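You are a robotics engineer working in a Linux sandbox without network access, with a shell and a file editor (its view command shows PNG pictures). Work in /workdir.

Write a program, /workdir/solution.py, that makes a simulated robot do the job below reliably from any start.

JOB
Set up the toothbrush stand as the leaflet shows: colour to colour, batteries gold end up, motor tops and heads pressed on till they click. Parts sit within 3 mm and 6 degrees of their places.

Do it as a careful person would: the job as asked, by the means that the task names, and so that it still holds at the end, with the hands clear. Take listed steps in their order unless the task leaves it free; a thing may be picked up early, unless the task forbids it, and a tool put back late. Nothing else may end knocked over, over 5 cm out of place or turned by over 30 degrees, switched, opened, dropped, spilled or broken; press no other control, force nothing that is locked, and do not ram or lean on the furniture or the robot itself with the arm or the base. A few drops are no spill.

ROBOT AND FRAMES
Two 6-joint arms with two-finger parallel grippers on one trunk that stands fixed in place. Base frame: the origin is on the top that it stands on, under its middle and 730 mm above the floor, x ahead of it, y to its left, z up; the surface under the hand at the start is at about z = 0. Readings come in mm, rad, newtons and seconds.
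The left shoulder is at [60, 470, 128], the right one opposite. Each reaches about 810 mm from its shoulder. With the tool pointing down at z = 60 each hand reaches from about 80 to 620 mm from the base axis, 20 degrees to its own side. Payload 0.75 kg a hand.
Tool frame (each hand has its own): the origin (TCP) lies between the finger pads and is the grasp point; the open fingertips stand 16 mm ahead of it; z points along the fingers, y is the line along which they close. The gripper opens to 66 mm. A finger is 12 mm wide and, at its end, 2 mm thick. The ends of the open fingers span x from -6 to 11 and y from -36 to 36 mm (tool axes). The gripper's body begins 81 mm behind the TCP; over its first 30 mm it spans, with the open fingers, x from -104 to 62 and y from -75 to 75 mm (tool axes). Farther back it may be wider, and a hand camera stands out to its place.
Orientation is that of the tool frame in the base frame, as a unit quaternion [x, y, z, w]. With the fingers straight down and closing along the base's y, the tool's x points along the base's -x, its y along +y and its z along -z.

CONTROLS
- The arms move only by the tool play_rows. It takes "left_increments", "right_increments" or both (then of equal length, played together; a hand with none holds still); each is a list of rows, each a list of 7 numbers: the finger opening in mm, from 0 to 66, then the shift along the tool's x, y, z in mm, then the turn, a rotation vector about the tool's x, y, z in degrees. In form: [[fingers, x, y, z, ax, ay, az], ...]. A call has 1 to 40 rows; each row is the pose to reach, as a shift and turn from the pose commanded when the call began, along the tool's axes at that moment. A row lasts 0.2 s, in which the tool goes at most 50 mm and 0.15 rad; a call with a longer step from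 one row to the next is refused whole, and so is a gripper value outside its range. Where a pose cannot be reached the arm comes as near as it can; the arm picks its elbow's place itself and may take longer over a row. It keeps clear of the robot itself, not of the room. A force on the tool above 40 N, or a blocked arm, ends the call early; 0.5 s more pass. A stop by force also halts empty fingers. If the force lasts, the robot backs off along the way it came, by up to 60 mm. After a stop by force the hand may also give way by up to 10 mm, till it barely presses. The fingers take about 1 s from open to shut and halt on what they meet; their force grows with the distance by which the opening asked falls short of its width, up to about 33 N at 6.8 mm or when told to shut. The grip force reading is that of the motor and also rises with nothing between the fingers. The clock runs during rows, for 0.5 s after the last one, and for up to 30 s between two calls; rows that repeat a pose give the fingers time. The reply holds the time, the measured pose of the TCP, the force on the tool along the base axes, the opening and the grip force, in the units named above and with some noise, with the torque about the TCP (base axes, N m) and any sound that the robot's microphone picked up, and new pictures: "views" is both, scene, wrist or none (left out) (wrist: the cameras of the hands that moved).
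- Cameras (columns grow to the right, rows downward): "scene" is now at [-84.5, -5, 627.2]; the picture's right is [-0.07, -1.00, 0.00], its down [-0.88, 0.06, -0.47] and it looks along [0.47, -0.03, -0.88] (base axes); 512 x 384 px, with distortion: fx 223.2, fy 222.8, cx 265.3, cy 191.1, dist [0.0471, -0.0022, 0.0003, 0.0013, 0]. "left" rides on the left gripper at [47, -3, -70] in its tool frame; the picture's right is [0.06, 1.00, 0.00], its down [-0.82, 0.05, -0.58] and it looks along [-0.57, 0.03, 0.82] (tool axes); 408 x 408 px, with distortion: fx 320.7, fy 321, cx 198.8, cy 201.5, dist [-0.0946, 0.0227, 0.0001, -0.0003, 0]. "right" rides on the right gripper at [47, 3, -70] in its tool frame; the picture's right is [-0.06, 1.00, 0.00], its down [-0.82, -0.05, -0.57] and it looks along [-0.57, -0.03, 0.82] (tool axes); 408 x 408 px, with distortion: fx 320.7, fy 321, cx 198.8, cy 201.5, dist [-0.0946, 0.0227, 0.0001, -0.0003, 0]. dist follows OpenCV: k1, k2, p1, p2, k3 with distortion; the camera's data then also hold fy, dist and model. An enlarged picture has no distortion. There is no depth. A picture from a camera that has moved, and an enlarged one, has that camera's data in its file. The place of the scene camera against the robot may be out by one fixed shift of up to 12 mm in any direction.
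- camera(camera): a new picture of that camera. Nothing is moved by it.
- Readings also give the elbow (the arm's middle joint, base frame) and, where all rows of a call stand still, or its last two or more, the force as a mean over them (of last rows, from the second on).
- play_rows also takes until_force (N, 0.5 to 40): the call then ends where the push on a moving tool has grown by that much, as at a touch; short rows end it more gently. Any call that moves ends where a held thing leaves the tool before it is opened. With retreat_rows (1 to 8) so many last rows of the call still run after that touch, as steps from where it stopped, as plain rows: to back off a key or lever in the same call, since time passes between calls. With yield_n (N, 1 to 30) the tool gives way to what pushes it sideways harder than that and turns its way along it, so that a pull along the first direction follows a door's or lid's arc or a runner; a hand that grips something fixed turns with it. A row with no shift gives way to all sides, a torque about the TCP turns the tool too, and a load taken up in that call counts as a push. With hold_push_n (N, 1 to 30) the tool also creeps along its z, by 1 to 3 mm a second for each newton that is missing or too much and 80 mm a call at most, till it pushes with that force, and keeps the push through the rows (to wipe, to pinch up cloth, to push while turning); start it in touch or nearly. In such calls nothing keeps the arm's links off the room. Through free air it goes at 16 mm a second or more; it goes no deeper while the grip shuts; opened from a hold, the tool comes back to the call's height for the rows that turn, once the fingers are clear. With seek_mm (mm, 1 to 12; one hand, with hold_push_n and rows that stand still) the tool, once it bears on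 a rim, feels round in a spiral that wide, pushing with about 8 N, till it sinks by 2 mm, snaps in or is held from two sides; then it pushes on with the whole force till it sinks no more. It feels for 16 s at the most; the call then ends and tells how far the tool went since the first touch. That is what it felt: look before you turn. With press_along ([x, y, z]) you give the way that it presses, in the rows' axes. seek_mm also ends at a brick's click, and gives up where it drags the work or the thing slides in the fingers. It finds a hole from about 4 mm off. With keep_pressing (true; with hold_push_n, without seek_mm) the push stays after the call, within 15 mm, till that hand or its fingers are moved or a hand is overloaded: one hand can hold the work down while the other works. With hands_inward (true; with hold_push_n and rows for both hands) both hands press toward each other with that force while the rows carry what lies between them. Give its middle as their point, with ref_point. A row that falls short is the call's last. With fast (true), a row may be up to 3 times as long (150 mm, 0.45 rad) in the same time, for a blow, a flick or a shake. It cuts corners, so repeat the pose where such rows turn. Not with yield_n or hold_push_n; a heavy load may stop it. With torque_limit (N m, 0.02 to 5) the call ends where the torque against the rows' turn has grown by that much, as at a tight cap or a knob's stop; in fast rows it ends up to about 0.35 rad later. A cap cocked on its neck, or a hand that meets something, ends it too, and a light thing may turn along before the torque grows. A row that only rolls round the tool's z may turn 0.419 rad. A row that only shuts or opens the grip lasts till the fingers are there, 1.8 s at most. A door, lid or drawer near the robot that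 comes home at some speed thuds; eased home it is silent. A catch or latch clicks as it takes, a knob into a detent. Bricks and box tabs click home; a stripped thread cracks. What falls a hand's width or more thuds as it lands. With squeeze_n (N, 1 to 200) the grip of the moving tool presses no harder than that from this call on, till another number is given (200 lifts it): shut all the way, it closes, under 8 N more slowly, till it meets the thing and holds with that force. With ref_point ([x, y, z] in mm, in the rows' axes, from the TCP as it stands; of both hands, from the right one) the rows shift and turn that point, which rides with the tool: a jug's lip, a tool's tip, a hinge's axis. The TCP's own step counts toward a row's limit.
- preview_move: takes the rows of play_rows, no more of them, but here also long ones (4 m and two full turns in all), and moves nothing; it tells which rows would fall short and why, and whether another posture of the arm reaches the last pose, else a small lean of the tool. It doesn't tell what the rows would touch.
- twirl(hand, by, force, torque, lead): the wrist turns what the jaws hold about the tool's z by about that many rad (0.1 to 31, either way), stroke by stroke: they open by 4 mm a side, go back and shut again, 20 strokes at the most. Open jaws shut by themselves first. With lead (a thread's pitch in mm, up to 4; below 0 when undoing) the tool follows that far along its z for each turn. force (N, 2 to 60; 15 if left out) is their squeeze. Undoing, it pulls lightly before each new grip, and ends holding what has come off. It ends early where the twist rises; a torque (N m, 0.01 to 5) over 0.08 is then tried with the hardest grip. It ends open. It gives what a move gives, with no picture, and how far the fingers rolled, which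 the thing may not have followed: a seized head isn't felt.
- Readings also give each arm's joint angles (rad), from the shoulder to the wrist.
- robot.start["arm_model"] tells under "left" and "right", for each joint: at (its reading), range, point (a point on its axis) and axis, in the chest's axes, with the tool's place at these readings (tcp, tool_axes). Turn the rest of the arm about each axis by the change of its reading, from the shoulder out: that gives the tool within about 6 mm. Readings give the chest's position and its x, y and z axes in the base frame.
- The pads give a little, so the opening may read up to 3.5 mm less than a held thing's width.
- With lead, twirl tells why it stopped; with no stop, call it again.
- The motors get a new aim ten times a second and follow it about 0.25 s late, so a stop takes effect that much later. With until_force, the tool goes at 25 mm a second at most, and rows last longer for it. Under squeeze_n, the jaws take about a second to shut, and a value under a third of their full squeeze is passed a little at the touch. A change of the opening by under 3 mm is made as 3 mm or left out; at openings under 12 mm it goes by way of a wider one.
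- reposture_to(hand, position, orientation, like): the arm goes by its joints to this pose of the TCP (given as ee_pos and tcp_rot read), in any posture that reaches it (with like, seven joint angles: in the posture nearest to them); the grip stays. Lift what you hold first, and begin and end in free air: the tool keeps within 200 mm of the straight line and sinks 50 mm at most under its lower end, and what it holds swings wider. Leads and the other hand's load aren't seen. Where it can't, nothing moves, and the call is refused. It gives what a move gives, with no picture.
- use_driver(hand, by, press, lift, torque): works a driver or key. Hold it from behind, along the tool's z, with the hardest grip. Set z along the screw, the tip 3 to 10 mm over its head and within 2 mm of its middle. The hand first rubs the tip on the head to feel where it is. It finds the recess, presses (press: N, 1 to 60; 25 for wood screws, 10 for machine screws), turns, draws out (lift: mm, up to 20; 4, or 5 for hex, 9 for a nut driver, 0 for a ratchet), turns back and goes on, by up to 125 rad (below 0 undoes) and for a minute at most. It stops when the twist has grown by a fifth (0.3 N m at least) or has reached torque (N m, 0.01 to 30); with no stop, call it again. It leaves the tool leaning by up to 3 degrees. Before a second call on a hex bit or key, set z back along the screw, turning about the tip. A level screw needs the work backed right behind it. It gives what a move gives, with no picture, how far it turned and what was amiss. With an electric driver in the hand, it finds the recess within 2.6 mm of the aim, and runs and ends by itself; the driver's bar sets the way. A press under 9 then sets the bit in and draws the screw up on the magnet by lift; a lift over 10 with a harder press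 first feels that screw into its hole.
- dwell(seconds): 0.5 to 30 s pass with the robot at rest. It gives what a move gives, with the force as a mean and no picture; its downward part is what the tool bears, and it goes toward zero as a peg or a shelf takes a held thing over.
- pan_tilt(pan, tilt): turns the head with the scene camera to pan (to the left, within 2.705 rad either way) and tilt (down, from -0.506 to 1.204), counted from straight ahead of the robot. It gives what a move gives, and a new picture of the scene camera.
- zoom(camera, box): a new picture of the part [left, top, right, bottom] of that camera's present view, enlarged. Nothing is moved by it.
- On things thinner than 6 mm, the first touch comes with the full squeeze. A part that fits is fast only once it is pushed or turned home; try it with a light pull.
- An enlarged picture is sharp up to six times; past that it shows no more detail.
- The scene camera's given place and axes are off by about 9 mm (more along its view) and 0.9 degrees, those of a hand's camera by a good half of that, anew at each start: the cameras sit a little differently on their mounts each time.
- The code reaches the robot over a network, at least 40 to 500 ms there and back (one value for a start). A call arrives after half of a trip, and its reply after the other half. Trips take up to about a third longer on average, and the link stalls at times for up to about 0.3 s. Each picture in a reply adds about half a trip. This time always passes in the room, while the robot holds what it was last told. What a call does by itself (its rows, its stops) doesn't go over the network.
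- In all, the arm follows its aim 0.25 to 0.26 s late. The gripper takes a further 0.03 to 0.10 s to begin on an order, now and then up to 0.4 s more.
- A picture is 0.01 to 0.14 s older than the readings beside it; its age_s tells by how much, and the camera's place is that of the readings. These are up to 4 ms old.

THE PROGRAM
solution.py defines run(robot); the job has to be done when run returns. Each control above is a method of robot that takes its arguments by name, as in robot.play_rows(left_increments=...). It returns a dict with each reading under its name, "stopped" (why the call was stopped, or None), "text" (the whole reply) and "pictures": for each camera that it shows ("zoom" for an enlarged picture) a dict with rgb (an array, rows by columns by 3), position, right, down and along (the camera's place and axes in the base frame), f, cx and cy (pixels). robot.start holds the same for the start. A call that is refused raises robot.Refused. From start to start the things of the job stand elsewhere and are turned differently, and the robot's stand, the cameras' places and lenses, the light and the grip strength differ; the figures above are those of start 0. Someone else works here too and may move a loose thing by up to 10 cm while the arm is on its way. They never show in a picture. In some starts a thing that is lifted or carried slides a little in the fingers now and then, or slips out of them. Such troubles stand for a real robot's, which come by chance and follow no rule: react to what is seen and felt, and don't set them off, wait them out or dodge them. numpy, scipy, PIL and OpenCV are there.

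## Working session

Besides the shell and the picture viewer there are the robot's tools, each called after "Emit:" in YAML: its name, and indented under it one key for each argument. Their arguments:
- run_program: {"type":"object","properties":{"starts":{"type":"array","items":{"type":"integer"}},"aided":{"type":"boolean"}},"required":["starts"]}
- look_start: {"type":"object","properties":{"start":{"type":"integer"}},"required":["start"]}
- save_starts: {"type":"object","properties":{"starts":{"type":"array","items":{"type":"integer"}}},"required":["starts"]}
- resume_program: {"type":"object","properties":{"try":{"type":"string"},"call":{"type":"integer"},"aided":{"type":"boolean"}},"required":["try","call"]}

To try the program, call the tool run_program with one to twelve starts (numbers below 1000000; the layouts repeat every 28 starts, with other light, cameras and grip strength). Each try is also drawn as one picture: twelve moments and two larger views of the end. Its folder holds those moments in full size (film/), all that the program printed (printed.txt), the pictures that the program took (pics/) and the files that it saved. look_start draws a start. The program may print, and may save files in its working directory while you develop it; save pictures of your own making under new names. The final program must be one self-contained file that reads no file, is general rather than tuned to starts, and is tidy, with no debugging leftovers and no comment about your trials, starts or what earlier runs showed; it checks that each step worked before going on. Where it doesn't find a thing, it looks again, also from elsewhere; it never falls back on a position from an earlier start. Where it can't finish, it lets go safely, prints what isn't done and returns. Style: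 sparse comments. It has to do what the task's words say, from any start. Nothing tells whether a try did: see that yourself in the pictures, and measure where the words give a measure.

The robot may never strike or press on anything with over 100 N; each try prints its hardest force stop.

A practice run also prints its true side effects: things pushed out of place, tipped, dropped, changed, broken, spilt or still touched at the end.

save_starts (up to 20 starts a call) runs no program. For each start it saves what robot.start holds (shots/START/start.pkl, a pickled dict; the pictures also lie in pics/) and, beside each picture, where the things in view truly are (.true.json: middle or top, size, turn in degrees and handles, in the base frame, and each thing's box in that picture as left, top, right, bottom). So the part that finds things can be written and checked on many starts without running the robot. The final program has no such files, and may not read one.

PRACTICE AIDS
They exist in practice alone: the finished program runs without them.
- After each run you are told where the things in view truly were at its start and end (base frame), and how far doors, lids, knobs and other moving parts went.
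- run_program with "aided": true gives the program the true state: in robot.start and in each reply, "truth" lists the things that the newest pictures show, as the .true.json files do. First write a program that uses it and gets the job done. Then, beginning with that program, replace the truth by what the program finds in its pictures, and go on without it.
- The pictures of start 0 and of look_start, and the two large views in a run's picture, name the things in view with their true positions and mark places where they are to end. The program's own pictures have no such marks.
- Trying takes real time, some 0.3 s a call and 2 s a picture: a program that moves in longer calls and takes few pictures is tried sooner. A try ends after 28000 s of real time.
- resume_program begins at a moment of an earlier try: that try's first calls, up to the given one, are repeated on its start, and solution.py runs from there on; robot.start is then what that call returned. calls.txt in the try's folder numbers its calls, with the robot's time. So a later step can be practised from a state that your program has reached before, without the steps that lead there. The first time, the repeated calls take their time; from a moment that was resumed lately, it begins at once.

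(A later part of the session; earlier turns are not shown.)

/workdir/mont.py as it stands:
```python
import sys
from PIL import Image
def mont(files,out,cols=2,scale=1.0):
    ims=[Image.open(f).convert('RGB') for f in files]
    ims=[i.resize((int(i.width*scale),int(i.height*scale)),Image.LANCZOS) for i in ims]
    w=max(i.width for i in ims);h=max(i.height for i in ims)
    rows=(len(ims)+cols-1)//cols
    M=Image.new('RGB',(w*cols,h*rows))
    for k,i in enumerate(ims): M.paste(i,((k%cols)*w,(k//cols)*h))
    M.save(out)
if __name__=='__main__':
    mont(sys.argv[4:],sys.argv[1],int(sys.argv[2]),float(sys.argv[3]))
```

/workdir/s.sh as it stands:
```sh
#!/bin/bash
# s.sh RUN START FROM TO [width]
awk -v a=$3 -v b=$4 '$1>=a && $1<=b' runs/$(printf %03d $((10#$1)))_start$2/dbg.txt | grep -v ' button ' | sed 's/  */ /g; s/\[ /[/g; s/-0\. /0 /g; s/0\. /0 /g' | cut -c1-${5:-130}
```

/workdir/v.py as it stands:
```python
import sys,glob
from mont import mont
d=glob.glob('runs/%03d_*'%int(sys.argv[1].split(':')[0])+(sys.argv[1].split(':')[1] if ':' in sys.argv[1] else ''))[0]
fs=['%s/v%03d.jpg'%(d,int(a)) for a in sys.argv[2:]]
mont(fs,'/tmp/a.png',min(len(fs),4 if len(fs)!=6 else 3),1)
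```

```bash
cd /workdir; grep -n -i "tube" runs/049_start48/dbg.txt | cut -c1-200 | head -80; ls runs/049_start48 | head -30
```

```text
29:59 ===== tube 80s
31:61 TROUBLE no grasp for the tube
33:78 ===== tube 100s
35:80 plan tube cost 7.5 left tilt 40 at 41 room 4.4
38:85 TROUBLE no grasp for the tube
40:102 ===== tube 127s
42:104 plan tube cost 10.1 left tilt -59 at 40 room 4.2
45:109 TROUBLE no grasp for the tube
47:126 ===== tube 155s
49:128 plan tube cost 8.6 left tilt 59 at 40 room 5.8
52:133 TROUBLE no grasp for the tube
54:150 ===== tube 182s
56:152 plan tube cost 10.4 left tilt 40 at 41 room 4.7
59:157 TROUBLE no grasp for the tube
61:174 ===== tube 213s
63:176 plan tube cost 13.1 left tilt -59 at 40 room 4.5
66:181 TROUBLE no grasp for the tube
68:198 ===== tube 241s
70:200 plan tube cost 11.8 left tilt 59 at 40 room 5.2
73:205 TROUBLE no grasp for the tube
75:222 ===== tube 267s
77:224 plan tube cost 13.6 left tilt 40 at 41 room 4.1
80:229 TROUBLE no grasp for the tube
82:246 ===== tube 294s
84:248 plan tube cost 16.0 right tilt -115 at 40 room 4.8
87:252 TROUBLE no grasp for the tube
89:269 ===== tube 324s
91:271 plan tube cost 15.5 left tilt 59 at 40 room 3.7
94:276 TROUBLE no grasp for the tube
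96:293 ===== tube 348s
98:295 plan tube cost 16.5 left tilt -59 at 40 room 3.7
101:300 TROUBLE no grasp for the tube
103:317 ===== tube 377s
105:319 plan tube cost 17.0 right tilt 115 at 40 room 3.7
108:323 plan tube cost 11.1 left tilt -75 at 40 room 4.0
111:326 plan tube cost 11.3 left tilt -75 at 39 room 4.3
222:453 GLANCE tube 88
223:453 TROUBLE the tube has been moved
230:470 LOST tube
899:1071 end tube loose [ 360.5 -114.8   63.5] tilt 1.7 yaw -212.5
calls.txt
dbg.txt
film
film.png
l002.pkl
l003.pkl
l004.pkl
l005.pkl
l006.pkl
l007.pkl
l008.pkl
l009.pkl
l010.pkl
l011.pkl
l012.pkl
l013.pkl
l014.pkl
l015.pkl
l017.pkl
l018.pkl
l020.pkl
l021.pkl
l023.pkl
l024.pkl
l026.pkl
l027.pkl
l029.pkl
l030.pkl
l032.pkl
l033.pkl
```

```bash
cd /workdir; ./s.sh 49 48 317 480 200 | head -70; python3 v.py 49:48 15 17 18 21; 
```

```text
317 survey 46 missing []
317 ===== tube 377s
319 v47 True d [3.9 -5.3 -1.6 -3.3 -2.5 -1.7] cam 0.5 n5 
319 plan tube cost 17.0 right tilt 115 at 40 room 3.7
319 hover at 45
323 v48 True d [-4.4 -4.6 5.6 -2.1 -5. 0.7] cam 3.5 n3 
323 plan tube cost 11.1 left tilt -75 at 40 room 4.0
323 hover at 45
326 v49 True d [-3. 0.3 1.4 -0.1 -2. -4.8] cam 3.4 n2 
326 plan tube cost 11.3 left tilt -75 at 39 room 4.3
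326 hover at 45
328 v50 True d [6.6 -0.2 -3.7 -0.7 7.5 -4. ] cam 1.4 n3 
330 v51 True d [1.7 1.1 1.7 0 -0.7 -0.1] cam 2.4 n2 
334 v52 True d [0.2 -0.4 0.5 0.1 -0.2 -0.3] cam 0.6 n2 
337 at grasp [3.2 0 -3.1 -4.1 -6.6 -2.1]
338 closed 30.8 want 34.8
340 v53 True d [0 -0.2 1.4 1.8 -1.3 -1.3] cam 0.7 n2 
340 goes to 1 [355. -110 8.] left 6.1
343 v54 True d [-0.2 -0.2 0.1 -0.1 0.5 -0.1] cam 3.1 n5 
345 v55 True d [-0.4 -0.2 0.3 0.3 -0.7 0 ] cam 1.4 n2 
345 hover [0 1.5 4.3 0 -0.7 0 ]
346 entered [-0.6 1.3 3.2 0.4 -0.7 0.2] [0.8 2.9 6.6]
349 v56 True d [2.4 1.4 -1.4 -1.6 3.5 0.4] cam 1.5 n6 
349 ===== red handle 423s
349 plan red handle cost 0.4 left tilt 0 at 65 room 20.0
349 hover at 45
353 v57 True d [-1.1 2.3 -0.8 0.3 0.3 -1.3] cam 1.2 n5 
353 plan red handle cost 0.3 left tilt 0 at 65 room 20.0
353 hover at 45
356 v58 True d [-0.1 0.2 0.5 -0.1 -0.2 -0.1] cam 0.7 n2 
363 v59 True d [0.1 0.3 -0.7 0 0.1 -0.1] cam 0.8 n2 
364 at grasp [0 0.4 1. -0.1 0 0.1]
365 closed 24.0 want 26.0
367 v60 True d [0.2 -0.5 -0.3 -0.7 0.3 0.1] cam 0.7 n4 
367 goes to 0 [242.1 157.8 16.8] left 0.0
369 v61 True d [0 -0.1 0 0 0 0 ] cam 1.2 n4 
371 v62 True d [0 0 0 0.1 0 0 ] cam 0.3 n4 
371 hover [1.1 1. 31.7 -0.1 0.1 0.3]
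372 entered [0.1 -0.4 20.6 0 0 0.3] [1.5 -0.4 3.5]
373 down [0 -0.3 -0.5 -0.1 0 0.1] [0 -3.3 6.7]
376 v63 True d [-0.2 0.3 0.1 0 -0.1 0.3] cam 0.4 n5 
376 SET red handle [0.3 -0.5 0.1 0.4] False
376 ===== blue handle 452s
376 plan blue handle cost 0.3 left tilt 0 at 65 room 20.0
376 hover at 45
380 v64 True d [-0.1 -0.3 0.1 0 0 -0.5] cam 0.3 n3 
380 plan blue handle cost 0.3 left tilt 0 at 65 room 20.0
380 hover at 45
382 v65 True d [0 0.1 -0.2 0 0 -0.5] cam 0.2 n2 
385 v66 True d [0 0.1 0 0 0 -0.3] cam 0.1 n2 
385 at grasp [0.5 0.3 -0.9 -0.1 -0.1 -0.1]
386 closed 25.0 want 26.0
388 v67 True d [0.3 -0.1 -0.4 -0.1 -0.1 -0.8] cam 0.2 n2 
388 goes to 0 [239.2 -3.7 17. ] left 0.0
390 v68 True d [0 0 0.1 0 0.1 -0.1] cam 1.5 n4 
392 v69 True d [0 0.1 -0.1 0.1 0 0 ] cam 0.2 n2 
392 hover [-0.4 0.8 32.8 0.2 0.2 -0.1]
393 entered [-0.2 -0.4 21.7 0 0.1 -0.2] [1.4 -0.4 4. ]
394 down [0.6 0.2 0.1 0 0 0.1] [0.5 -1.1 5.2]
397 v70 True d [0.1 0.9 -0.3 -0.1 0 -0.3] cam 0.3 n3 
397 SET blue handle [0.9 -0.3 0.1 -0.2] False
397 ===== yellow handle 475s
397 plan yellow handle cost 0.8 left tilt 0 at 65 room 12.4
397 hover at 45
401 v71 True d [-0.3 2. -0.3 0.4 -0.1 0.1] cam 0.8 n3 
401 plan yellow handle cost 0.8 left tilt 0 at 65 room 12.3
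401 hover at 45
404 v72 True d [0.2 0.4 -0.2 0.1 -0.1 0.1] cam 0.3 n1 
410 v73 True d [-0.2 0 0 0.1 0 0.1] cam 0.2 n1 
413 at grasp [-0.4 -0.2 -1.4 0.4 0 -0.2]
```

View /tmp/a.png

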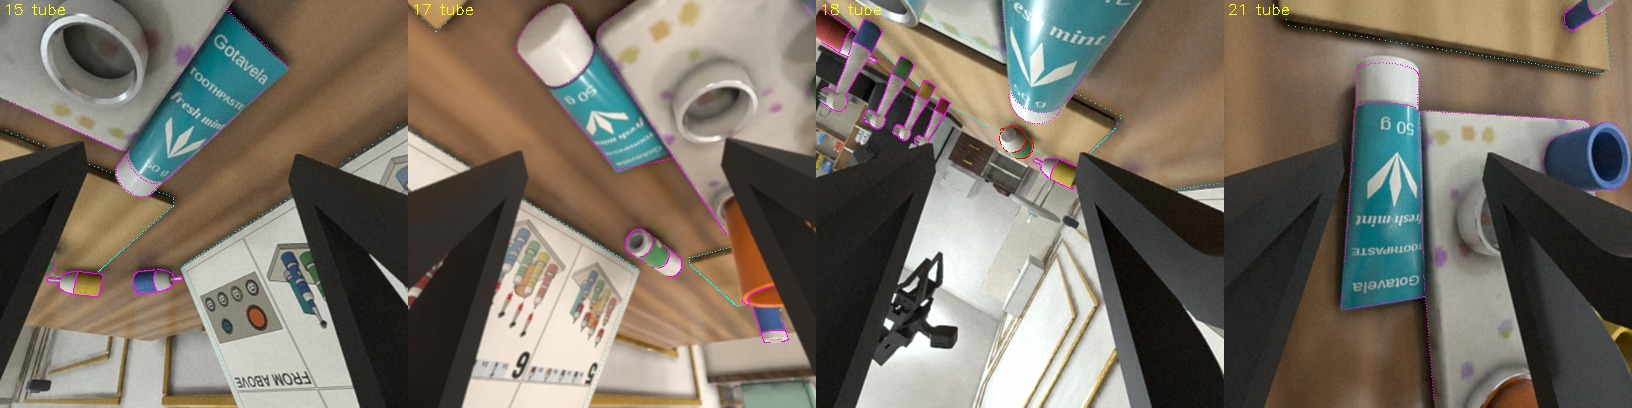

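```bash
cd /workdir; grep -n -i -E "TROUBLE|=====|plan|LOST|seek|survey" runs/049_start22/dbg.txt | cut -d: -f2- | awk '$1>=170' | cut -c1-150 | head -150
```

```text
176 ===== battery 293s
176 plan battery cost 3.2 left tilt 0 at 42 room 20.0
179 TROUBLE the battery has been moved
196 LOST battery
196 survey 58 missing []
196 ===== battery 318s
196 plan battery cost 3.2 left tilt 0 at 42 room 20.0
200 plan battery cost 3.2 left tilt 0 at 42 room 20.0
217 ===== battery 343s
217 plan battery cost 3.2 left tilt 0 at 42 room 20.0
221 plan battery cost 3.2 left tilt 0 at 42 room 20.0
237 ===== battery 368s
237 plan battery cost 3.2 left tilt 0 at 42 room 20.0
241 plan battery cost 3.2 left tilt 0 at 42 room 20.0
260 ===== battery 395s
262 TROUBLE no grasp for the battery
279 survey 82 missing []
279 ===== battery 414s
281 TROUBLE no grasp for the battery
298 survey 84 missing []
298 ===== battery 433s
300 TROUBLE no grasp for the battery
317 survey 86 missing []
317 ===== battery 450s
319 TROUBLE no grasp for the battery
336 survey 88 missing []
336 ===== battery 467s
338 TROUBLE no grasp for the battery
355 survey 90 missing []
355 ===== battery 486s
357 TROUBLE no grasp for the battery
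374 survey 92 missing []
374 ===== battery 504s
376 TROUBLE no grasp for the battery
393 survey 94 missing []
393 ===== battery 524s
395 TROUBLE no grasp for the battery
412 survey 96 missing []
412 ===== battery 541s
414 TROUBLE no grasp for the battery
431 survey 98 missing []
431 ===== battery 558s
433 TROUBLE no grasp for the battery
450 survey 100 missing []
450 ===== battery 579s
452 TROUBLE no grasp for the battery
469 survey 102 missing []
469 ===== battery 600s
471 TROUBLE no grasp for the battery
488 survey 104 missing []
488 ===== yellow top 626s
490 plan yellow top cost 7.4 right tilt -40 at 14 room 5.1
494 plan yellow top cost 7.2 right tilt -40 at 14 room 5.6
514 ===== red top 662s
516 plan red top cost 7.9 right tilt -40 at 21 room 3.7
520 plan red top cost 8.6 right tilt -40 at 21 room 2.8
542 ===== green top 702s
544 plan green top cost 7.9 left tilt 50 at 12 room 5.6
549 plan green top cost 7.8 left tilt 50 at 12 room 5.6
551 plan green top cost 7.8 left tilt 50 at 12 room 5.5
569 ===== green top 735s
569 plan green top cost 0.7 left tilt 0 at 16 room 13.5
573 plan green top cost 0.6 left tilt 0 at 16 room 13.3
592 ===== stand 765s
608 survey 138 missing []
618 ===== green head 798s
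618 plan green head cost 3.7 right tilt -15 at 11 room 6.7
623 plan green head cost 3.6 right tilt -15 at 11 room 6.7
653 ===== green head 860s
653 plan green head cost 0.3 left tilt 0 at 10 room 15.5
657 plan green head cost 0.2 left tilt 0 at 10 room 15.5
672 ===== yellow head 881s
672 plan yellow head cost 5.5 right tilt -29 at 13 room 7.9
677 plan yellow head cost 5.5 right tilt -29 at 13 room 8.0
715 ===== yellow head 941s
715 plan yellow head cost 0.4 left tilt 0 at 10 room 12.2
719 plan yellow head cost 0.3 left tilt 0 at 10 room 12.2
730 ===== red head 962s
730 plan red head cost 7.0 right tilt 0 at 10 room 7.8
735 plan red head cost 7.0 right tilt 0 at 10 room 7.9
751 ===== red head 988s
751 plan red head cost 0.8 left tilt 0 at 10 room 10.8
756 TROUBLE the red head has gone
773 survey 186 missing ['red head']
773 ===== red head 1017s
788 survey 187 missing []
788 ===== red head 1037s
790 TROUBLE the red head has gone
807 survey 189 missing []
807 ===== red head 1060s
809 TROUBLE the red head has gone
826 survey 191 missing []
826 ===== red head 1087s
828 TROUBLE the red head has gone
845 survey 193 missing []
845 ===== red head 1112s
847 TROUBLE the red head has gone
864 survey 195 missing []
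864 ===== red head 1138s
866 TROUBLE the red head has gone
883 survey 197 missing []
883 ===== red head 1159s
885 TROUBLE the red head has gone
902 survey 199 missing []
902 ===== red head 1180s
904 TROUBLE the red head has gone
921 survey 201 missing []
921 ===== red head 1201s
923 TROUBLE the red head has gone
940 survey 203 missing []
940 ===== red head 1221s
942 TROUBLE the red head has gone
959 survey 205 missing []
959 ===== stand 1241s
974 survey 206 missing []
992 ===== stand 1277s
```

```bash
cd /workdir; ./s.sh 49 22 730 830 200; python3 v.py 49:22 81 83 183 184 185 188
```

```text
730 v177 True d [0.4 0 0.3 0.2 0.1 0 ] cam 0.3 n10 
730 SET yellow head [0.1 0.1 0.2 0.1] True
730 ===== red head 962s
730 plan red head cost 7.0 right tilt 0 at 10 room 7.8
730 hover at 75
735 v178 True d [0 0.2 0.5 0.1 -0.1 0.3] cam 0.5 n3 
735 plan red head cost 7.0 right tilt 0 at 10 room 7.9
735 hover at 75
738 v179 True d [-0.1 0.4 0.6 0 0 0 ] cam 0.7 n1 
740 v180 True d [0 -0.4 -0.1 -0.1 0 0 ] cam 0.3 n1 
740 at grasp [-0.9 -0.5 -0.2 0 0 -0.2]
741 closed 11.2 want 11.8
743 v181 True d [-0.2 -0.1 0.8 -0.7 0.2 -4.6] cam 0.0 n1 
743 goes to 4 [145. -5. 0.] left 5.9
745 v182 True d [0 -0.1 0 0 0.1 -0.5] cam 4.7 n2 
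747 v183 True d [0 0 0 -0.1 0 -0.1] cam 0.0 n1 
747 hover [0 0.6 6.4 -0.1 0.1 -0.2]
748 entered [0 0.6 2.5 -0.1 0 0 ] [0.2 0.9 10.2]
751 v184 True d [0.9 0.2 0.1 -0.3 0.3 -0.6] cam 1.1 n3 
751 ===== red head 988s
751 plan red head cost 0.8 left tilt 0 at 10 room 10.8
751 hover at 75
756 v185 False d [0.6 0.2 -2.2 0.2 0.1 0.1] cam 2.3 n2 GONE red head 
756 TROUBLE the red head has gone
773 survey 186 missing ['red head']
773 ===== red head 1017s
788 survey 187 missing []
788 ===== red head 1037s
790 v188 False d [-0.8 -0.6 0.1 0.1 0.4 -0.3] cam 1.0 n12 GONE red head 
790 TROUBLE the red head has gone
807 survey 189 missing []
807 ===== red head 1060s
809 v190 False d [-0.5 0 -0.8 0.2 -0.1 0 ] cam 0.9 n11 GONE red head 
809 TROUBLE the red head has gone
826 survey 191 missing []
826 ===== red head 1087s
828 v192 False d [-0.4 0.7 -0.6 0.1 -0.2 -0.1] cam 0.8 n11 GONE red head 
828 TROUBLE the red head has gone
```

View /tmp/a.png

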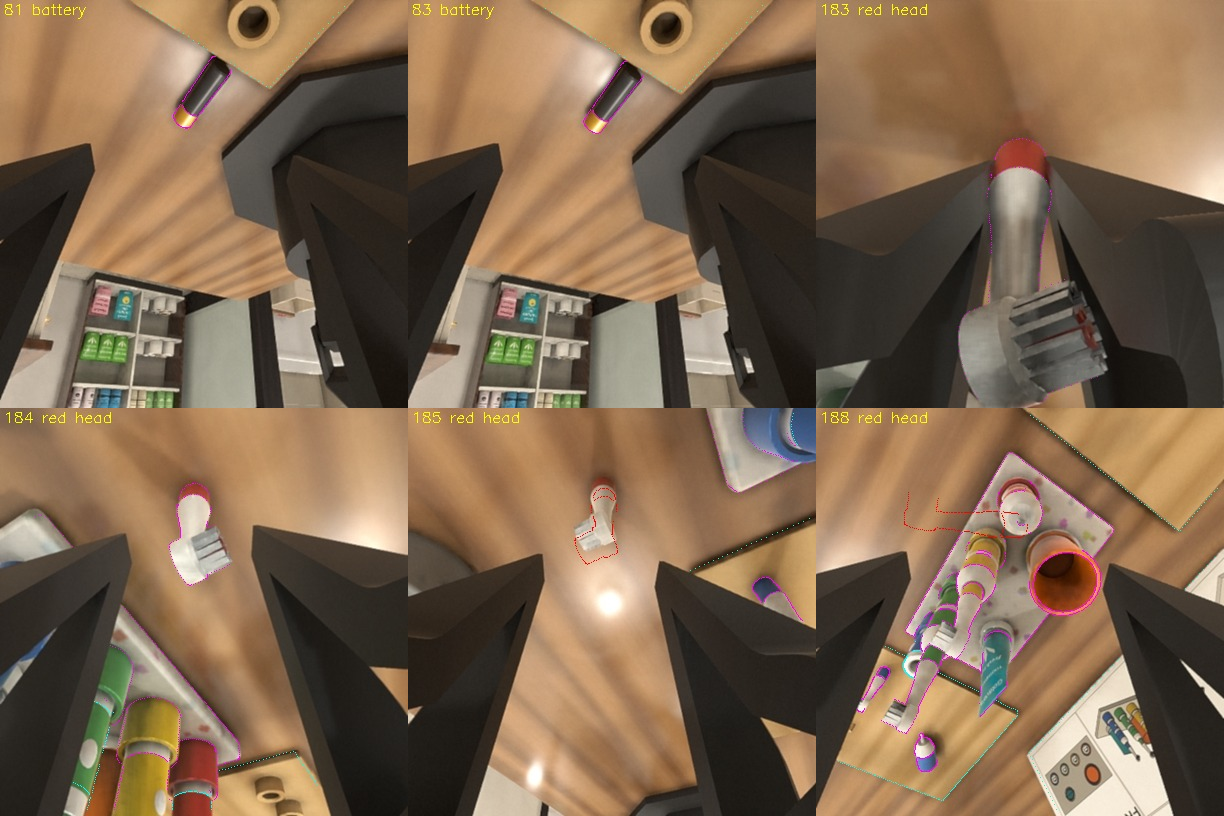

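```bash
cd /workdir; cat src/06_scene.py
```

```text
# The things on the table: finding them in a picture and following them.

CIRCLE = about(EZ, np.arange(360) * DEG)[..., 0]
PAD = np.array([3.5, 0, 12])  # where the fingers pinch, in the tool frame


def block_distance(block, points):
    kind, middle, size = block
    x, y, z = np.moveaxis(points - middle, -1, 0)
    if kind == "post":
        r0, r1, height = size
        gaps = [np.hypot(x, y) - r0 - (r1 - r0) * np.clip(z / height + 0.5, 0, 1),
                np.abs(z) - height / 2]
    elif kind == "box":
        gaps = [np.abs(x) - size[0], np.abs(y) - size[1], np.abs(z) - size[2]]
    else:
        run, half, height = size
        gaps = [((np.abs(x) - run) * height + z * run) / np.hypot(height, run), np.abs(y) - half,
                z - height]
    gaps = np.array(gaps)
    return np.sqrt((np.maximum(gaps, 0) ** 2).sum(0)) + np.minimum(gaps.max(0), 0)


class Thing(Frame):
    """`key` is the colour by which it is sought, `spot` a place on it with that colour.

    The state is "lost", "loose", "held" or "set"; `girth` rows are (z, radius) along its axis.
    """

    def __init__(self, belief, kind, shape, key, spot, girth=(), colour=None):
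        super().__init__(belief)
        self.kind, self.shape, self.key, self.spot = kind, shape, key, np.array(spot, float)
        self.girth = np.array(girth, float).reshape(-1, 2)
        self.colour = colour
        self.name = f"{colour} {kind}" if colour else kind
        self.state = "lost"
        self.faced, self.unseen = kind != "handle", np.ones(360, bool)
        self.turns, self.shunned, self.vacated, self.clicked = 0, [], [], False

    def forget_front(self):
        """Its front has to be seen anew; until then a handle has a round model."""
        self.faced, self.unseen = False, np.ones(360, bool)
        if self.kind == "handle":
            self.shape = handle_shape(self.key)

    def slip(self):
        """How much it may have moved unnoticed, and about which of its points."""
        turning = 6 * (not self.shape.is_round)
        if not len(self.girth):
            return spread([4, 4, 0], [0, 0, 2]), np.eye(4)
        if self.state == "set":
            play = 0.3 if self.parent.state == "set" else 1.5
            return spread([play / 2, play / 2, 0.5], [play, play, turning]), np.eye(4)
        if self.state == "loose" and self.kind == "head" and self.parent:
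            return spread([0.7, 0.7, 3], [2, 2, turning]), np.eye(4)
        if self.state == "held":
            return spread([3, 0.7, 3], [2, 7, turning * 20 / self.girth[0, 1]]), self.pinch()
        return spread(4, [6, 6, turning]), pose(p=self.shape.middle)

    def pinch(self):
        """In a held part: the frame on its axis between the pads, with y from pad to pad."""
        height = point(inverse(self.local), PAD)[2]
        return pose(frame(EZ, np.cross(self.local[1, :3], EZ)), EZ * height)

    def distance(self, points):
        local = apply(inverse(self.pose()), points)
        return np.min([block_distance(block, local) for block in self.shape.blocks], 0)

    def beads(self):
        """Spheres along the axis that fill the thing: middles and radii."""
        z, radius = self.girth.T
        at = np.linspace(z[0] + radius[0], z[-1] - radius[-1], 8)
        return at[:, None] * EZ, np.interp(at, z, radius)

    def rests(self, rng, count, upright):
        """Random rotations in which it may rest."""
        if not len(self.girth):
            return about(EZ, rng.uniform(-18, 18, count) * DEG)
        lean = rng.choice([90.0, 55.0, 180.0], count, p=[0.5, 0.43, 0.07]) * (not upright)
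        lean[lean == 55] = rng.uniform(15, 120, (lean == 55).sum())
        heading, roll = rng.uniform(0, 2 * np.pi, (2, count))
        return about(EZ, heading) @ about(EY, lean * DEG) @ about(EZ, roll)


class Scene:
    def __init__(self, belief, head, arms):
        self.belief, self.head, self.arms = belief, head, arms
        self.base, self.top, self.far_edge = Frame(belief), None, np.inf
        self.own = [post(0, z, r, at=arm.mount[:2, 3]) for arm in arms  # the robot's feet and mast
                    for z, r in ((30, 108), (190, 102))] + [post(0, 700, 58, at=(-20, 0))]
        self.stand = Thing(belief, "stand", stand_shape(), YELLOW, (SOCKET_X, ROW["yellow"], 36))
        self.boards = [Thing(belief, "board", board_shape(*size), BOARD, (0, 0, BOARD_Z))
                       for size in ((13, 20), (2.5, 22))]
        self.leaflet = Thing(belief, "leaflet", leaflet_shape(), WHITE, (12, 0, 36))
        self.fixtures = [self.stand, self.leaflet] + self.boards
        self.parts = [
            Thing(belief, "beaker", beaker_shape(), ORANGE, EZ * 40, [(0, 24), (75, 28)]),
            Thing(belief, "tube", tube_shape(), TEAL, EZ * 60, [(0, 14), (45, 13), (110, 2)])]
        for kind, shape, z, girth in (("handle", handle_shape, 51, [(0, 13), (78, 13)]),
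                                      ("top", top_shape, 15, [(0, 13), (33, 13), (47, 5), (59, 2)]),
                                      ("head", head_shape, 8, [(0, 6.5), (45, 4), (66, 6.5)])):
            self.parts += [Thing(belief, kind, shape(colour), colour, EZ * z, girth, name)
                           for name, colour in COLOURS.items()]
        cell = battery_shape()
        self.parts += [Thing(belief, "battery", cell, GOLD, EZ * 42, [(0, 7), (50, 7)])
                       for _ in COLOURS]

    def known(self, but=()):
        return [t for t in self.fixtures + self.parts if t.state != "lost" and t not in but]

    def find_table(self, view):
        """The outline of the table top, as far as the view shows it."""
        wood = AGREEMENT[:, [WOOD, BOARD]].max(1)[view.cell[::4, ::4]] > 0.2
        wood = cv2.morphologyEx(np.uint8(wood), cv2.MORPH_OPEN, np.ones((7, 7), np.uint8))
        _, blob, boxes, _ = cv2.connectedComponentsWithStats(wood)
        large = boxes[:, 4] > 0.1 * wood.sum()
        camera = view.camera.pose()
        rays = view.rays(np.argwhere(large[blob] & (blob > 0))[::7, ::-1] * 4) @ camera[:3, :3].T
        rays = rays[rays[:, 2] < -0.2]
        hull = ConvexHull((camera[:3, 3] - rays * camera[2, 3] / rays[:, 2:])[:, :2])
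        self.top, self.far_edge = hull.equations, max(hull.max_bound[0] - 25, 620)

    def on_table(self, points, margin=0):
        return (points[..., :2] @ self.top[:, :2].T + self.top[:, 2]).max(-1) < -margin

    def ground(self, points, margin=0, slope=1e9):
        """The height of the flat top under each point."""
        z = np.zeros(points.shape[:-1])
        for thing in self.boards + [self.stand]:
            if thing.state != "lost":
                _, _, size = thing.shape.blocks[0]
                local = apply(inverse(thing.pose()), points)
                inside = (size[:2] + margin - np.abs(local[..., :2])).min(-1)
                z = np.maximum(z, np.minimum(inside * slope, 2 * size[2]))
        return z

    def solids(self, view, but):
        """All else that may stand in the view, with its pose in the camera."""
        to_camera = inverse(view.camera.pose())
        solids = [(t.shape, to_camera @ t.pose()) for t in self.known([but])]
        return solids + [solid for arm in self.arms for solid in arm.solids(view.camera)]

    def take_in(self, view, thing, fit, others):
        shape, (T, (H, y), _) = thing.shape, fit
        far = np.linalg.norm(point(T, shape.middle))
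        ray = pose(frame(inverse(T)[:3, 3] - shape.middle, EX), shape.middle)
        slack = adjoint(ray) * spread(0.1 + far * np.array([4e-4, 4e-4, 0.3 / shape.radius]),
                                      0.1 + 10 / shape.radius)
        if thing in self.parts and not shape.is_round:
            tip = apply(T, shape.corners[shape.corners[:, 2] > 1.6 * shape.middle[2]])
            telling = {"tube": True, "head": abs(unit(inverse(T)[:2, 3])[0]) < 0.85}.get(thing.kind)
            clear = telling and in_sight(view, tip, others).mean() > 0.85 \
                and (far > 135 or not isinstance(thing.parent, Thing))
            slack = np.c_[slack, spread(0, [0, 0, 0.5 + far / 300 if clear else 40])]
        self.belief.fuse(view.camera, thing, T, H, y, np.eye(len(y)) + H @ slack @ slack.T @ H.T)
        if thing in self.parts and thing.state == "loose" and thing.parent is None:
            self.keep_above_ground(thing, ray)
        if thing.kind == "handle" or thing.kind == "head" and thing.state != "held":
            self.read_front(view, thing, others)

    def keep_above_ground(self, part, ray):
        """Lifts a part that seems sunk into its ground, mostly along the line of sight `ray`."""
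        for _ in range(2):
            T = part.pose()
            points = apply(T, part.shape.corners)
            gaps = points[:, 2] - self.ground(points, -5, 1)
            if gaps.min() > -0.7:
                return
            part.loosen(spread([0, 0, -gaps.min()], 0), ray)
            H = np.r_[T[2, :3], np.cross(part.shape.corners[gaps.argmin()], T[2, :3])][None]
            self.belief.fuse(self.base, part, T, H, -gaps.min(keepdims=True), np.eye(1) * 0.7 ** 2)

    def see_fingers(self, view, arm):
        """Fits the empty fingers, which tells how the camera sits on the hand. True if seen."""
        T, shape = inverse(arm.camera.local), fingers_shape(round(arm.opening, 1))
        prior = self.belief.doubt(arm.camera, arm)
        start = align(view, shape, T, prior)
        fit = fit_edges(view, shape, T, prior, start, [], 8)
        if not fit or fit[2] < 0.75:
            return False
        H, y = fit[1]
        slack = H * spread([0.3, 0.1, 0.3], 0.2)
        self.belief.fuse(arm.camera, arm, fit[0], H, y, np.eye(6) + slack @ slack.T)
        return True

    @staticmethod
    def measure(view, thing, T, prior, others):
        """A fit of the thing near T that the picture bears out, or None."""
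        shape, start = thing.shape, T
        mask, _ = visible_skin(view, shape, T, others)
        J = view.slopes(T, shape.skin[0][mask][::10]).reshape(-1, 6)
        blur = np.sqrt(2 * np.mean((J @ prior * J).sum(1))) if len(J) else 0
        if blur > 3:
            start = align(view, shape, T, prior, mask)
        fit = fit_edges(view, shape, T, prior, start, others, int(np.clip(2 * blur, 3, 6)))
        return fit if borne_out(view, shape, fit, others) else None

    def track_held(self, view, part, keen):
        """The same as track() for a part in the fingers, which may have slid or rolled."""
        T = inverse(view.camera.pose()) @ part.pose()
        shape, others = part.shape, self.solids(view, part)
        shaded, maps = view.in_shade(), edge_maps(view)
        prior, (slip, about) = self.belief.doubt(view.camera, part), part.slip()

        def widened(sigma):
            return prior + (adjoint(about) * sigma) @ (adjoint(about) * sigma).T

        def rating(at):
            return outline_rating(view, maps, shape, at, others)

        def best_fit(starts, allowed):
            fits = [fit_edges(shaded, shape, T, allowed, start, others, 3) for start in starts]
            rated = [(rating(fit[0])(fit[0]), fit) for fit in fits
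                     if borne_out(shaded, shape, fit, others)]
            return max(rated, key=lambda pair: pair[0], default=(0, None))

        step = np.r_[slip[:5], slip[5] / 6]
        rolls = T @ flat(0, 0, step[5] * np.arange(-11, 12, 2.0)[:, None]) if step[5] else [T]
        starts = sorted((best_pose(at, widened(step), rating(at), 480) for at in rolls),
                        key=lambda pair: -pair[1])
        merit, fit = best_fit([T, best_pose(T, prior, rating(T), 480)[0]], prior)
        merit *= bool(fit) and surprise(fit, T, prior) < 25
        wide_merit, wide = best_fit([start for start, _ in starts[:3]], widened(slip))
        if DEBUG: print('held %.2f/%.2f'%(merit,wide_merit),wide and (difference(T,wide[0])/spread(1,1)).round(),wide and '%.2f %d'%(wide[2],surprise(wide,T,prior)))  #D
        if wide and wide[2] > 0.65 and wide_merit > merit + (0.035 if keen else 0.15):
            merit, fit = wide_merit, wide
            if surprise(wide, T, prior) > 12:
                part.loosen(slip * max(1, np.sqrt(surprise(wide, T, widened(slip)))), about)
        if merit:
            self.take_in(view, part, fit, others)
            return True
        return False if self.has_gone(view, part) else None

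    def track(self, view, thing, keen=False):
        """True if seen, False if it should be seen and is not there, None if the view can't tell.

        Where the expected pose fits badly (if keen: less than well), a slip is allowed for.
        """
        if thing.state == "held":
            in_view = view.camera.parent is thing.parent
            return self.track_held(view, thing, keen) if in_view else None
        T = inverse(view.camera.pose()) @ thing.pose()
        shape, others = thing.shape, self.solids(view, thing)
        mask, area = visible_skin(view, shape, T, others)
        share = mask.sum() / max((area > 0).sum(), 1)
        if area[mask].sum() < 150 or share < (0.25 if thing in self.parts else 0.03):
            return None
        prior = self.belief.doubt(view.camera, thing)
        fit = self.measure(view, thing, T, prior, others)
        if fit and surprise(fit, T, prior) > 25:
            fit = None
        if share > 0.35 and (fit is None or keen and fit[2] < 0.85):
            slip, about = thing.slip()
            A = adjoint(about) * slip
            wide = self.measure(view, thing, T, prior + A @ A.T, others)
            if wide and wide[2] > max(0.65, fit[2] + 0.1 if fit else 0):
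                excess = surprise(wide, T, prior + A @ A.T)
                if excess < 12:
                    fit = wide
                    if surprise(wide, T, prior) > 12:
                        thing.loosen(slip * max(1, np.sqrt(excess)), about)
        if fit:
            self.take_in(view, thing, fit, others)
            return True
        return False if self.has_gone(view, thing) else None

    def has_gone(self, view, thing):
        """Whether the view shows the bare background where the thing should be."""
        shape, T = thing.shape, inverse(view.camera.pose()) @ thing.pose()
        mask, _ = visible_skin(view, shape, T, self.solids(view, thing))
        key = BLACK if thing.key == GOLD else thing.key
        keyed = (shape.skin[2] == key) & not_glancing(shape, T, 0.2)
        mask &= keyed
        agree = AGREEMENT[view.cells_at(view.project(apply(T, shape.skin[0][mask])))]
        bare = agree[:, [WOOD, BOARD] + [WHITE] * (thing.key != GOLD)].max(1) > 0.3
        return mask.sum() > max(10, 0.4 * keyed.sum()) and bare.mean() > 0.6 \
            and (agree[:, key] > 0).mean() < 0.25

    def observe(self, view, target=None):
        """Follows the things in the view, the surest first. Returns the outcome for each."""
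        eye = view.camera.pose()[:3, 3]

        def rank(thing):
            far = np.linalg.norm(point(thing.pose(), thing.shape.middle) - eye)
            return thing is not self.stand, thing.kind == "battery", far / thing.shape.radius
< truncated lines 286-306 >
... 0.7 if part.kind == "head" else 0.9
        measured = T @ flat(0, 0, angle * DEG)
        if part.shape.is_round:
            part.local = part.local @ inverse(T) @ measured
            part.loosen(spread(0, [0, 0, 20]))
            part.shape = handle_shape(part.key, True)
        elif (angle * DEG / 2.5) ** 2 > sigma ** 2 + self.belief.doubt(view.camera, part)[5, 5]:
            if part.faced and score[best] < 0.55:
                return
            part.loosen(spread(0, [0, 0, angle]))
        part.faced = True
        if part.parent and (sigma < 2.5 * DEG or abs(angle) > 8): note('   button', part.name, 'yaw %.1f (%.1f) sigma %.1f score %.2f off %d' % (yaw_of(view.camera.pose() @ measured) / DEG - 90, angle, sigma / DEG, score[best], wrap(best - np.arctan2(eye[1], eye[0]) / DEG, 360)))  #D
        self.belief.fuse(view.camera, part, measured, np.eye(6)[5:] / sigma, np.zeros(1), np.eye(1))

    def unexplained(self, view):
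        """The view's cells, changed so that what known things account for counts for no other."""
        camera, (width, height) = view.camera.pose(), view.size
        rays = view.rays(np.mgrid[:width:4, :height:4].T + 1.5) @ camera[:3, :3].T
        hits = camera[:3, 3] - rays * camera[2, 3] / np.minimum(rays[..., 2:], -0.01)
        top = self.on_table(hits, 8)
        cell = np.where(top.repeat(4, 0).repeat(4, 1)[:height, :width], view.cell, BLANK)
        fixed = [thing.shape for thing in self.fixtures]
        for shape, T in self.solids(view, None):
            for low, high, colours in zip(shape.low, shape.high, shape.colour):
                seen = apply(T, np.vstack([low, high]))
                if seen[:, 2].min() < 10 or shape in fixed[2:]:
                    continue
                hull = cv2.convexHull(np.int32(view.project(seen).clip(-9999, 9999).round()))
                corner, end = (v[0].clip(0, view.size) for v in (hull.min(0), hull.max(0)))
                if (end <= corner).any():
                    continue
                mask = np.zeros((end - corner)[::-1], np.uint8)
                cv2.fillConvexPoly(mask, hull - np.int32(corner), 1)
                at = tuple((np.argwhere(mask) + corner[::-1]).T)
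                own = view.cell[at]
                hidden = (AGREEMENT[own, colours[0]] > -0.5) & (cell[at] != BLANK)
                if shape not in fixed or colours[0] not in (WHITE, OTHER):
                    cell[at] = np.where(hidden, BLANK, cell[at])
                else:
                    cell[at] = np.where(hidden, own + BLANK + 1, cell[at])
        return cell

    def guesses(self, view, thing, cell, upright):
        """Likely poses in the base frame, bred from pixels of the thing's key colour."""
        rng, camera = np.random.default_rng(0), view.camera.pose()
        eye, is_part = camera[:3, 3], thing in self.parts
        grain = 0.4 * thing.girth[0, 1] if is_part else 12
        step = max(2, int(view.f / max(eye[2] * 1.2, 60) * grain))
        keyed = cv2.blur(AGREEMENT[:, thing.key][cell], (step, step))[::step, ::step]
        rays = view.rays(np.argwhere(keyed > 0.25)[:, ::-1] * step) @ camera[:3, :3].T
        rays = rays[rays[:, 2] < -0.15]

        def settle(rays, R):
            height = -(R[:, 2] @ (thing.shape.corners[::4] - thing.spot).T).min(1)
            z = height
            for _ in range(1 + is_part):
                poses = pose(R, eye + rays * ((z - eye[2]) / rays[:, 2])[:, None] - R @ thing.spot)
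                z = height + self.ground(point(poses, thing.shape.middle))
            return poses

        if self.leaflet.state != "lost":
            hits = eye + rays * (thing.spot[2] + 15 - eye[2]) / rays[:, 2:]
            rays = rays[self.leaflet.distance(hits) > 0]
        if not len(rays):
            return []
        few = is_part and upright
        count = int(np.clip(50 * len(rays), 2000, 12000)) // (1 + 2 * few)
        rays, R = rays[rng.integers(len(rays), size=count)], thing.rests(rng, count, upright)
        for width in (0.6, 0.35, 0.2, 0):
            poses = settle(rays, R)
            scores = np.concatenate([skin_scores(view, thing.shape, some, np.s_[::6], cell)
                                     for some in np.array_split(inverse(camera) @ poses, 8)])
            scores[~self.is_possible(thing, poses, 8)] = -np.inf
            order, families, places = np.argsort(-scores), [], []
            most, near = (9 if width else 6) - 3 * few, thing.shape.radius
            while len(order) and len(families) < most and scores[order[0]] > 0:
                apart = np.linalg.norm(point(poses[order] - poses[order[0]], thing.spot), axis=1)
                alike = (apart < near * 0.6) & (R[order, :, 2] @ R[order[0], :, 2] > 0.93)
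                families.append(np.resize(order[alike][:3], 120))
                places.append(point(poses[order[0]], thing.spot))
                crowded = (np.linalg.norm(places - places[-1], axis=1) < near).sum() > 3
                order = order[~(alike | crowded & (apart < near))]
            if not families or not width:
                return [poses[family[0]] for family in families]
            parents = np.concatenate(families)
            noise = rng.normal(size=(len(parents), 6)) * width
            noise[np.arange(len(parents)) % 120 < 3] = 0
            rays = unit(rays[parents] + noise[:, :3] * 2 * step / view.f)
            R = about(EZ, noise[:, 3] * (0.3 if is_part else 0.1)) @ R[parents] \
                @ about(EZ, noise[:, 4] * is_part)

    def is_possible(self, thing, poses, slack):
        """Whether the poses are on the table and keep out of the other things."""
        spots = point(poses, thing.spot)
        possible = self.on_table(spots, 0 if thing in self.parts else 60)
        possible &= np.min([block_distance(block, spots) for block in self.own], 0) > 0
        if thing in self.boards and self.stand.state != "lost":
            side = 1 if thing is self.boards[0] else -1
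            possible &= (spots[:, 1] - self.stand.pose()[1, 3]) * side > BOARD_HALF
        if len(thing.girth):
            beads, radii = thing.beads()
            beads, radii = apply(poses, beads[::3]), radii[::3]
            for other in self.fixtures[:2] if len(poses) > 1 else self.known([thing] + self.boards):
                if other.state != "lost":
                    possible &= (other.distance(beads) > radii - slack).all(1)
        return possible

    def gap_below(self, thing, T):
        """How far the thing floats over all that could bear it; below 0, how far it is sunk."""
        points = apply(T, np.vstack([thing.shape.corners[::4], thing.shape.skin[0][::6]]))
        gaps = [other.distance(points).min() + 3 for other in self.known([thing] + self.boards)]
        floats = min(gaps + [(points[:, 2] - self.ground(points, 2)).min()])
        return max(floats, 0) + min((points[:, 2] - self.ground(points, -3, 1)).min(), 0)

    def rest_at(self, thing, T, free):
        """Starts the thing afresh, resting about at T; `free` widens what the table leaves open."""
        middle, upright = point(T, thing.shape.middle), tilt_of(T) < 0.1
        roll, span = 0 if thing.shape.is_round else 20, 20 if upright else thing.shape.radius
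        at_edge = self.ground(middle[None], span)[0] != self.ground(middle[None], -span)[0]
        if thing is self.leaflet:
            sigma = spread([15, 15, 2], [0.5, 1.5, 6])
        elif thing in self.fixtures:
            sigma = spread([15, 15, 0.3], [0.1, 0.1, 6])
        elif upright:
            sigma = spread([7, 7, 0.5 + 4 * at_edge], [0.7, 0.7, roll])
        else:
            level = abs(T[2, 2]) < 0.03 and not at_edge
            sigma = spread([7, 7, 2 if level else 5], [1 + roll, 5 if level else 12, 12])
        thing.put(None, T)
        thing.loosen(sigma * [free, free, 1, 1, 1, np.sqrt(free)],
                     inverse(T) @ pose(frame(EZ, EX if upright else T[:3, 2]), middle))

    def search(self, view, thing):
        """Looks for a lost thing in the view. True if found."""
        if thing.kind == "handle":
            thing.forget_front()
        cell, others = self.unexplained(view), self.solids(view, thing)
        camera, shape = view.camera.pose(), thing.shape

        def judge(guess):
            for again in (True, False):
                self.rest_at(thing, guess, 1)
                prior, T = self.belief.doubt(view.camera, thing), inverse(camera) @ guess
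                start = align(view, shape, T, prior, np.s_[::2], cell, 100)
                reach = 5 if thing in self.parts else 16
                fit = fit_edges(view, shape, T, prior, start, others, reach)
                if fit is None:
                    return 0, guess, fit
                fitted = camera @ fit[0]
                gap = self.gap_below(thing, fitted) if thing in self.parts else 0
                if not (again and abs(gap) > 2.5 and fit[2] > 0.5):
                    break
                ray = point(fitted, shape.middle) - camera[:3, 3]
                guess = moved(fitted, ray * gap / max(-ray[2], 1))
            agreement, area = skin_agreement(view, shape, fit[0], others)
            score = skin_scores(view, shape, fit[0][None], cell=cell)[0]
            if DEBUG: print('   ',thing.name,point(camera@fit[0],shape.middle).round(),'tilt %d/%d found %.2f agree %.2f score %d area %d gap %.1f'%(tilt_of(guess)/DEG,tilt_of(camera@fit[0])/DEG,fit[2],agreement,score,area,gap),again)  #D
            good = fit[2] > 0.5 and agreement > 0.9 - fit[2] and abs(gap) < 5 + camera[2, 3] / 50 \
                and score > max(100, area * (0.12 if thing in self.fixtures[1:] else 0.3)) \
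                and self.is_possible(thing, fitted[None], 7)[0]
            return good * score * fit[2] ** 2 * (1.2 if tilt_of(guess) < 0.1 else 1), guess, fit

        def best_of(guesses):
            return max(map(judge, guesses), key=lambda verdict: verdict[0], default=(0, None, None))

        guesses = self.guesses(view, thing, cell, True)
        if thing in self.parts:
            guesses += self.guesses(view, thing, cell, False)
        merit, guess, fit = best_of(guesses)
        if merit and thing.kind == "head":
            merit, guess, fit = best_of(guess @ flat(0, 0, AROUND[::4, None]))
        if merit:
            self.rest_at(thing, guess, 20)
            thing.state = "loose"
            self.take_in(view, thing, fit, others)
        return merit > 0

    def try_at(self, view, part, T, leaning=False):
        """Sees whether a lost part stands at T, or leans with its foot near T, turned any way."""
        if part.kind == "handle":
            part.forget_front()
        shape, others, camera = part.shape, self.solids(view, part), view.camera.pose()
        sigma = spread([0.7, 0.7, 2], [1.5, 1.5, 20 * (not shape.is_round)])
        starts = T @ flat(0, 0, AROUND[::len(AROUND) if shape.is_round else 3, None])
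        if leaning:
            sigma, cell = sigma * [3, 3, 1, 3, 3, 1], self.unexplained(view)
            prior = np.diag(spread([2, 2, 4], [20, 20, 0]) ** 2)
            starts = [camera @ align(view, shape, start, prior, cell=cell, count=600)
                      for start in inverse(camera) @ starts]

        def judge(start):
            part.put(None, start, sigma)
            prior = self.belief.doubt(view.camera, part)
            fit = self.measure(view, part, inverse(camera) @ start, prior, others)
            good = fit and fit[2] > 0.65 and skin_agreement(view, shape, fit[0], others)[0] > 0.3
            return fit[2] if good else 0, start, fit

        merit, start, fit = max(map(judge, starts), key=lambda verdict: verdict[0])
        if not merit:
            return False
        part.put(None, start @ flat(0, 0, yaw_of(inverse(start) @ camera @ fit[0])), sigma)
        prior, expected = self.belief.doubt(view.camera, part), inverse(camera) @ part.pose()
        part.state = "loose"
        fit = fit_edges(view, shape, expected, prior, fit[0], others, 3) or fit
        self.take_in(view, part, fit, others)
        return True

    def search_again(self, view, thing, at=None):
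        """Looks for the thing at a pose or anywhere; if it is not found, all stays as it was."""
        before = dict(vars(thing)), self.belief.P.copy()
        thing.state = "lost"
        if self.search(view, thing) if at is None else self.try_at(view, thing, at):
            return True
        vars(thing).update(before[0])
        self.belief.P = before[1]
        return False


def button_scores(view, handle, T, others):
    """For each direction round a handle: how much its white button seems to be there."""
    rows = np.array([-3, -1.5, 0, 1.5, 3, -13])
    seen = apply(T, CIRCLE * 13.5 + EZ * (BUTTON_Z + rows[:, None, None]))
    facing = unit(inverse(T)[:3, 3] - EZ * BUTTON_Z - CIRCLE * 13.5)
    clear = in_sight(view, seen, others) & ((facing * CIRCLE).sum(1) > 0.1) \
        & ((unit(facing * [1, 1, 0]) * CIRCLE).sum(1) > 0.3)
    clear &= first_hits(unit(seen[2]), [(handle.shape, T)])[2] != WHITE
    agree = AGREEMENT[view.cells_at(view.project(seen))]
    white = (agree[..., WHITE] - agree[..., handle.key]) / 2
    white = (white[:-1] - (white[-1] * clear[-1] + 0.5).clip(0)) * clear[:-1]
    apart = np.abs(wrap(np.arange(360)[:, None] - np.arange(360), 360))
    inside = apart < 20 * np.sqrt(1 - (rows[:-1, None, None] / 6) ** 2)
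    return np.einsum("rab,rb->a", inside, white) / inside[:, 0].sum()


def tuft_scores(view, head, T, others):
    """For each direction round a head: how much its coloured middle tufts seem to be there."""
    face = np.array([sideways(9.9, BRUSH_Z, radius) for radius in (1.2, 2.2, 3, 4.6, 5.4)])
    seen = apply(T @ flat(0, 0, np.arange(360)[:, None] * DEG), face.reshape(-1, 3))
    rgb = cv2.remap(view.rgb, np.float32(view.project(seen)), None, cv2.INTER_LINEAR) + 0.1
    tints = 2 * np.log(rgb[..., :2] / rgb[..., 1:])
    tints -= np.median(tints[:, 3 * SIDES:], 1, keepdims=True)
    way = TINT[head.key, :2] - TINT[WHITE, :2]
    tinge = np.clip((tints @ way - np.abs(tints @ [way[1], -way[0]])) / (0.7 * way @ way), 0, 1)
    score = tinge[:, :3 * SIDES].mean(1) - tinge[:, 3 * SIDES:].mean(1)
    facing = CIRCLE @ unit(inverse(T)[:3, 3] - EZ * BRUSH_Z)
    clear = in_sight(view, seen[:, 3 * SIDES::8], others).all(1) & (facing > 0.2)
    return clear * (score - 0.5 * (score < 0.1) * (facing > 0.35))


def borne_out(view, shape, fit, others):
    """Whether the picture has enough of the edges and colours that a fit calls for."""
    return fit and fit[2] > 0.5 \
        and skin_agreement(view, shape, fit[0], others)[0] > min(0.1, 1.4 - 2 * fit[2])


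def surprise(fit, expected, prior):
    """The squared distance of a fit from the expected pose, in standard deviations."""
    T, (H, y), _ = fit
    miss = y - H @ difference(T, expected)
    doubt = prior + np.diag(spread(0.3, 0.5) ** 2)
    return miss @ np.linalg.solve(H @ doubt @ H.T + np.eye(6), miss)
```

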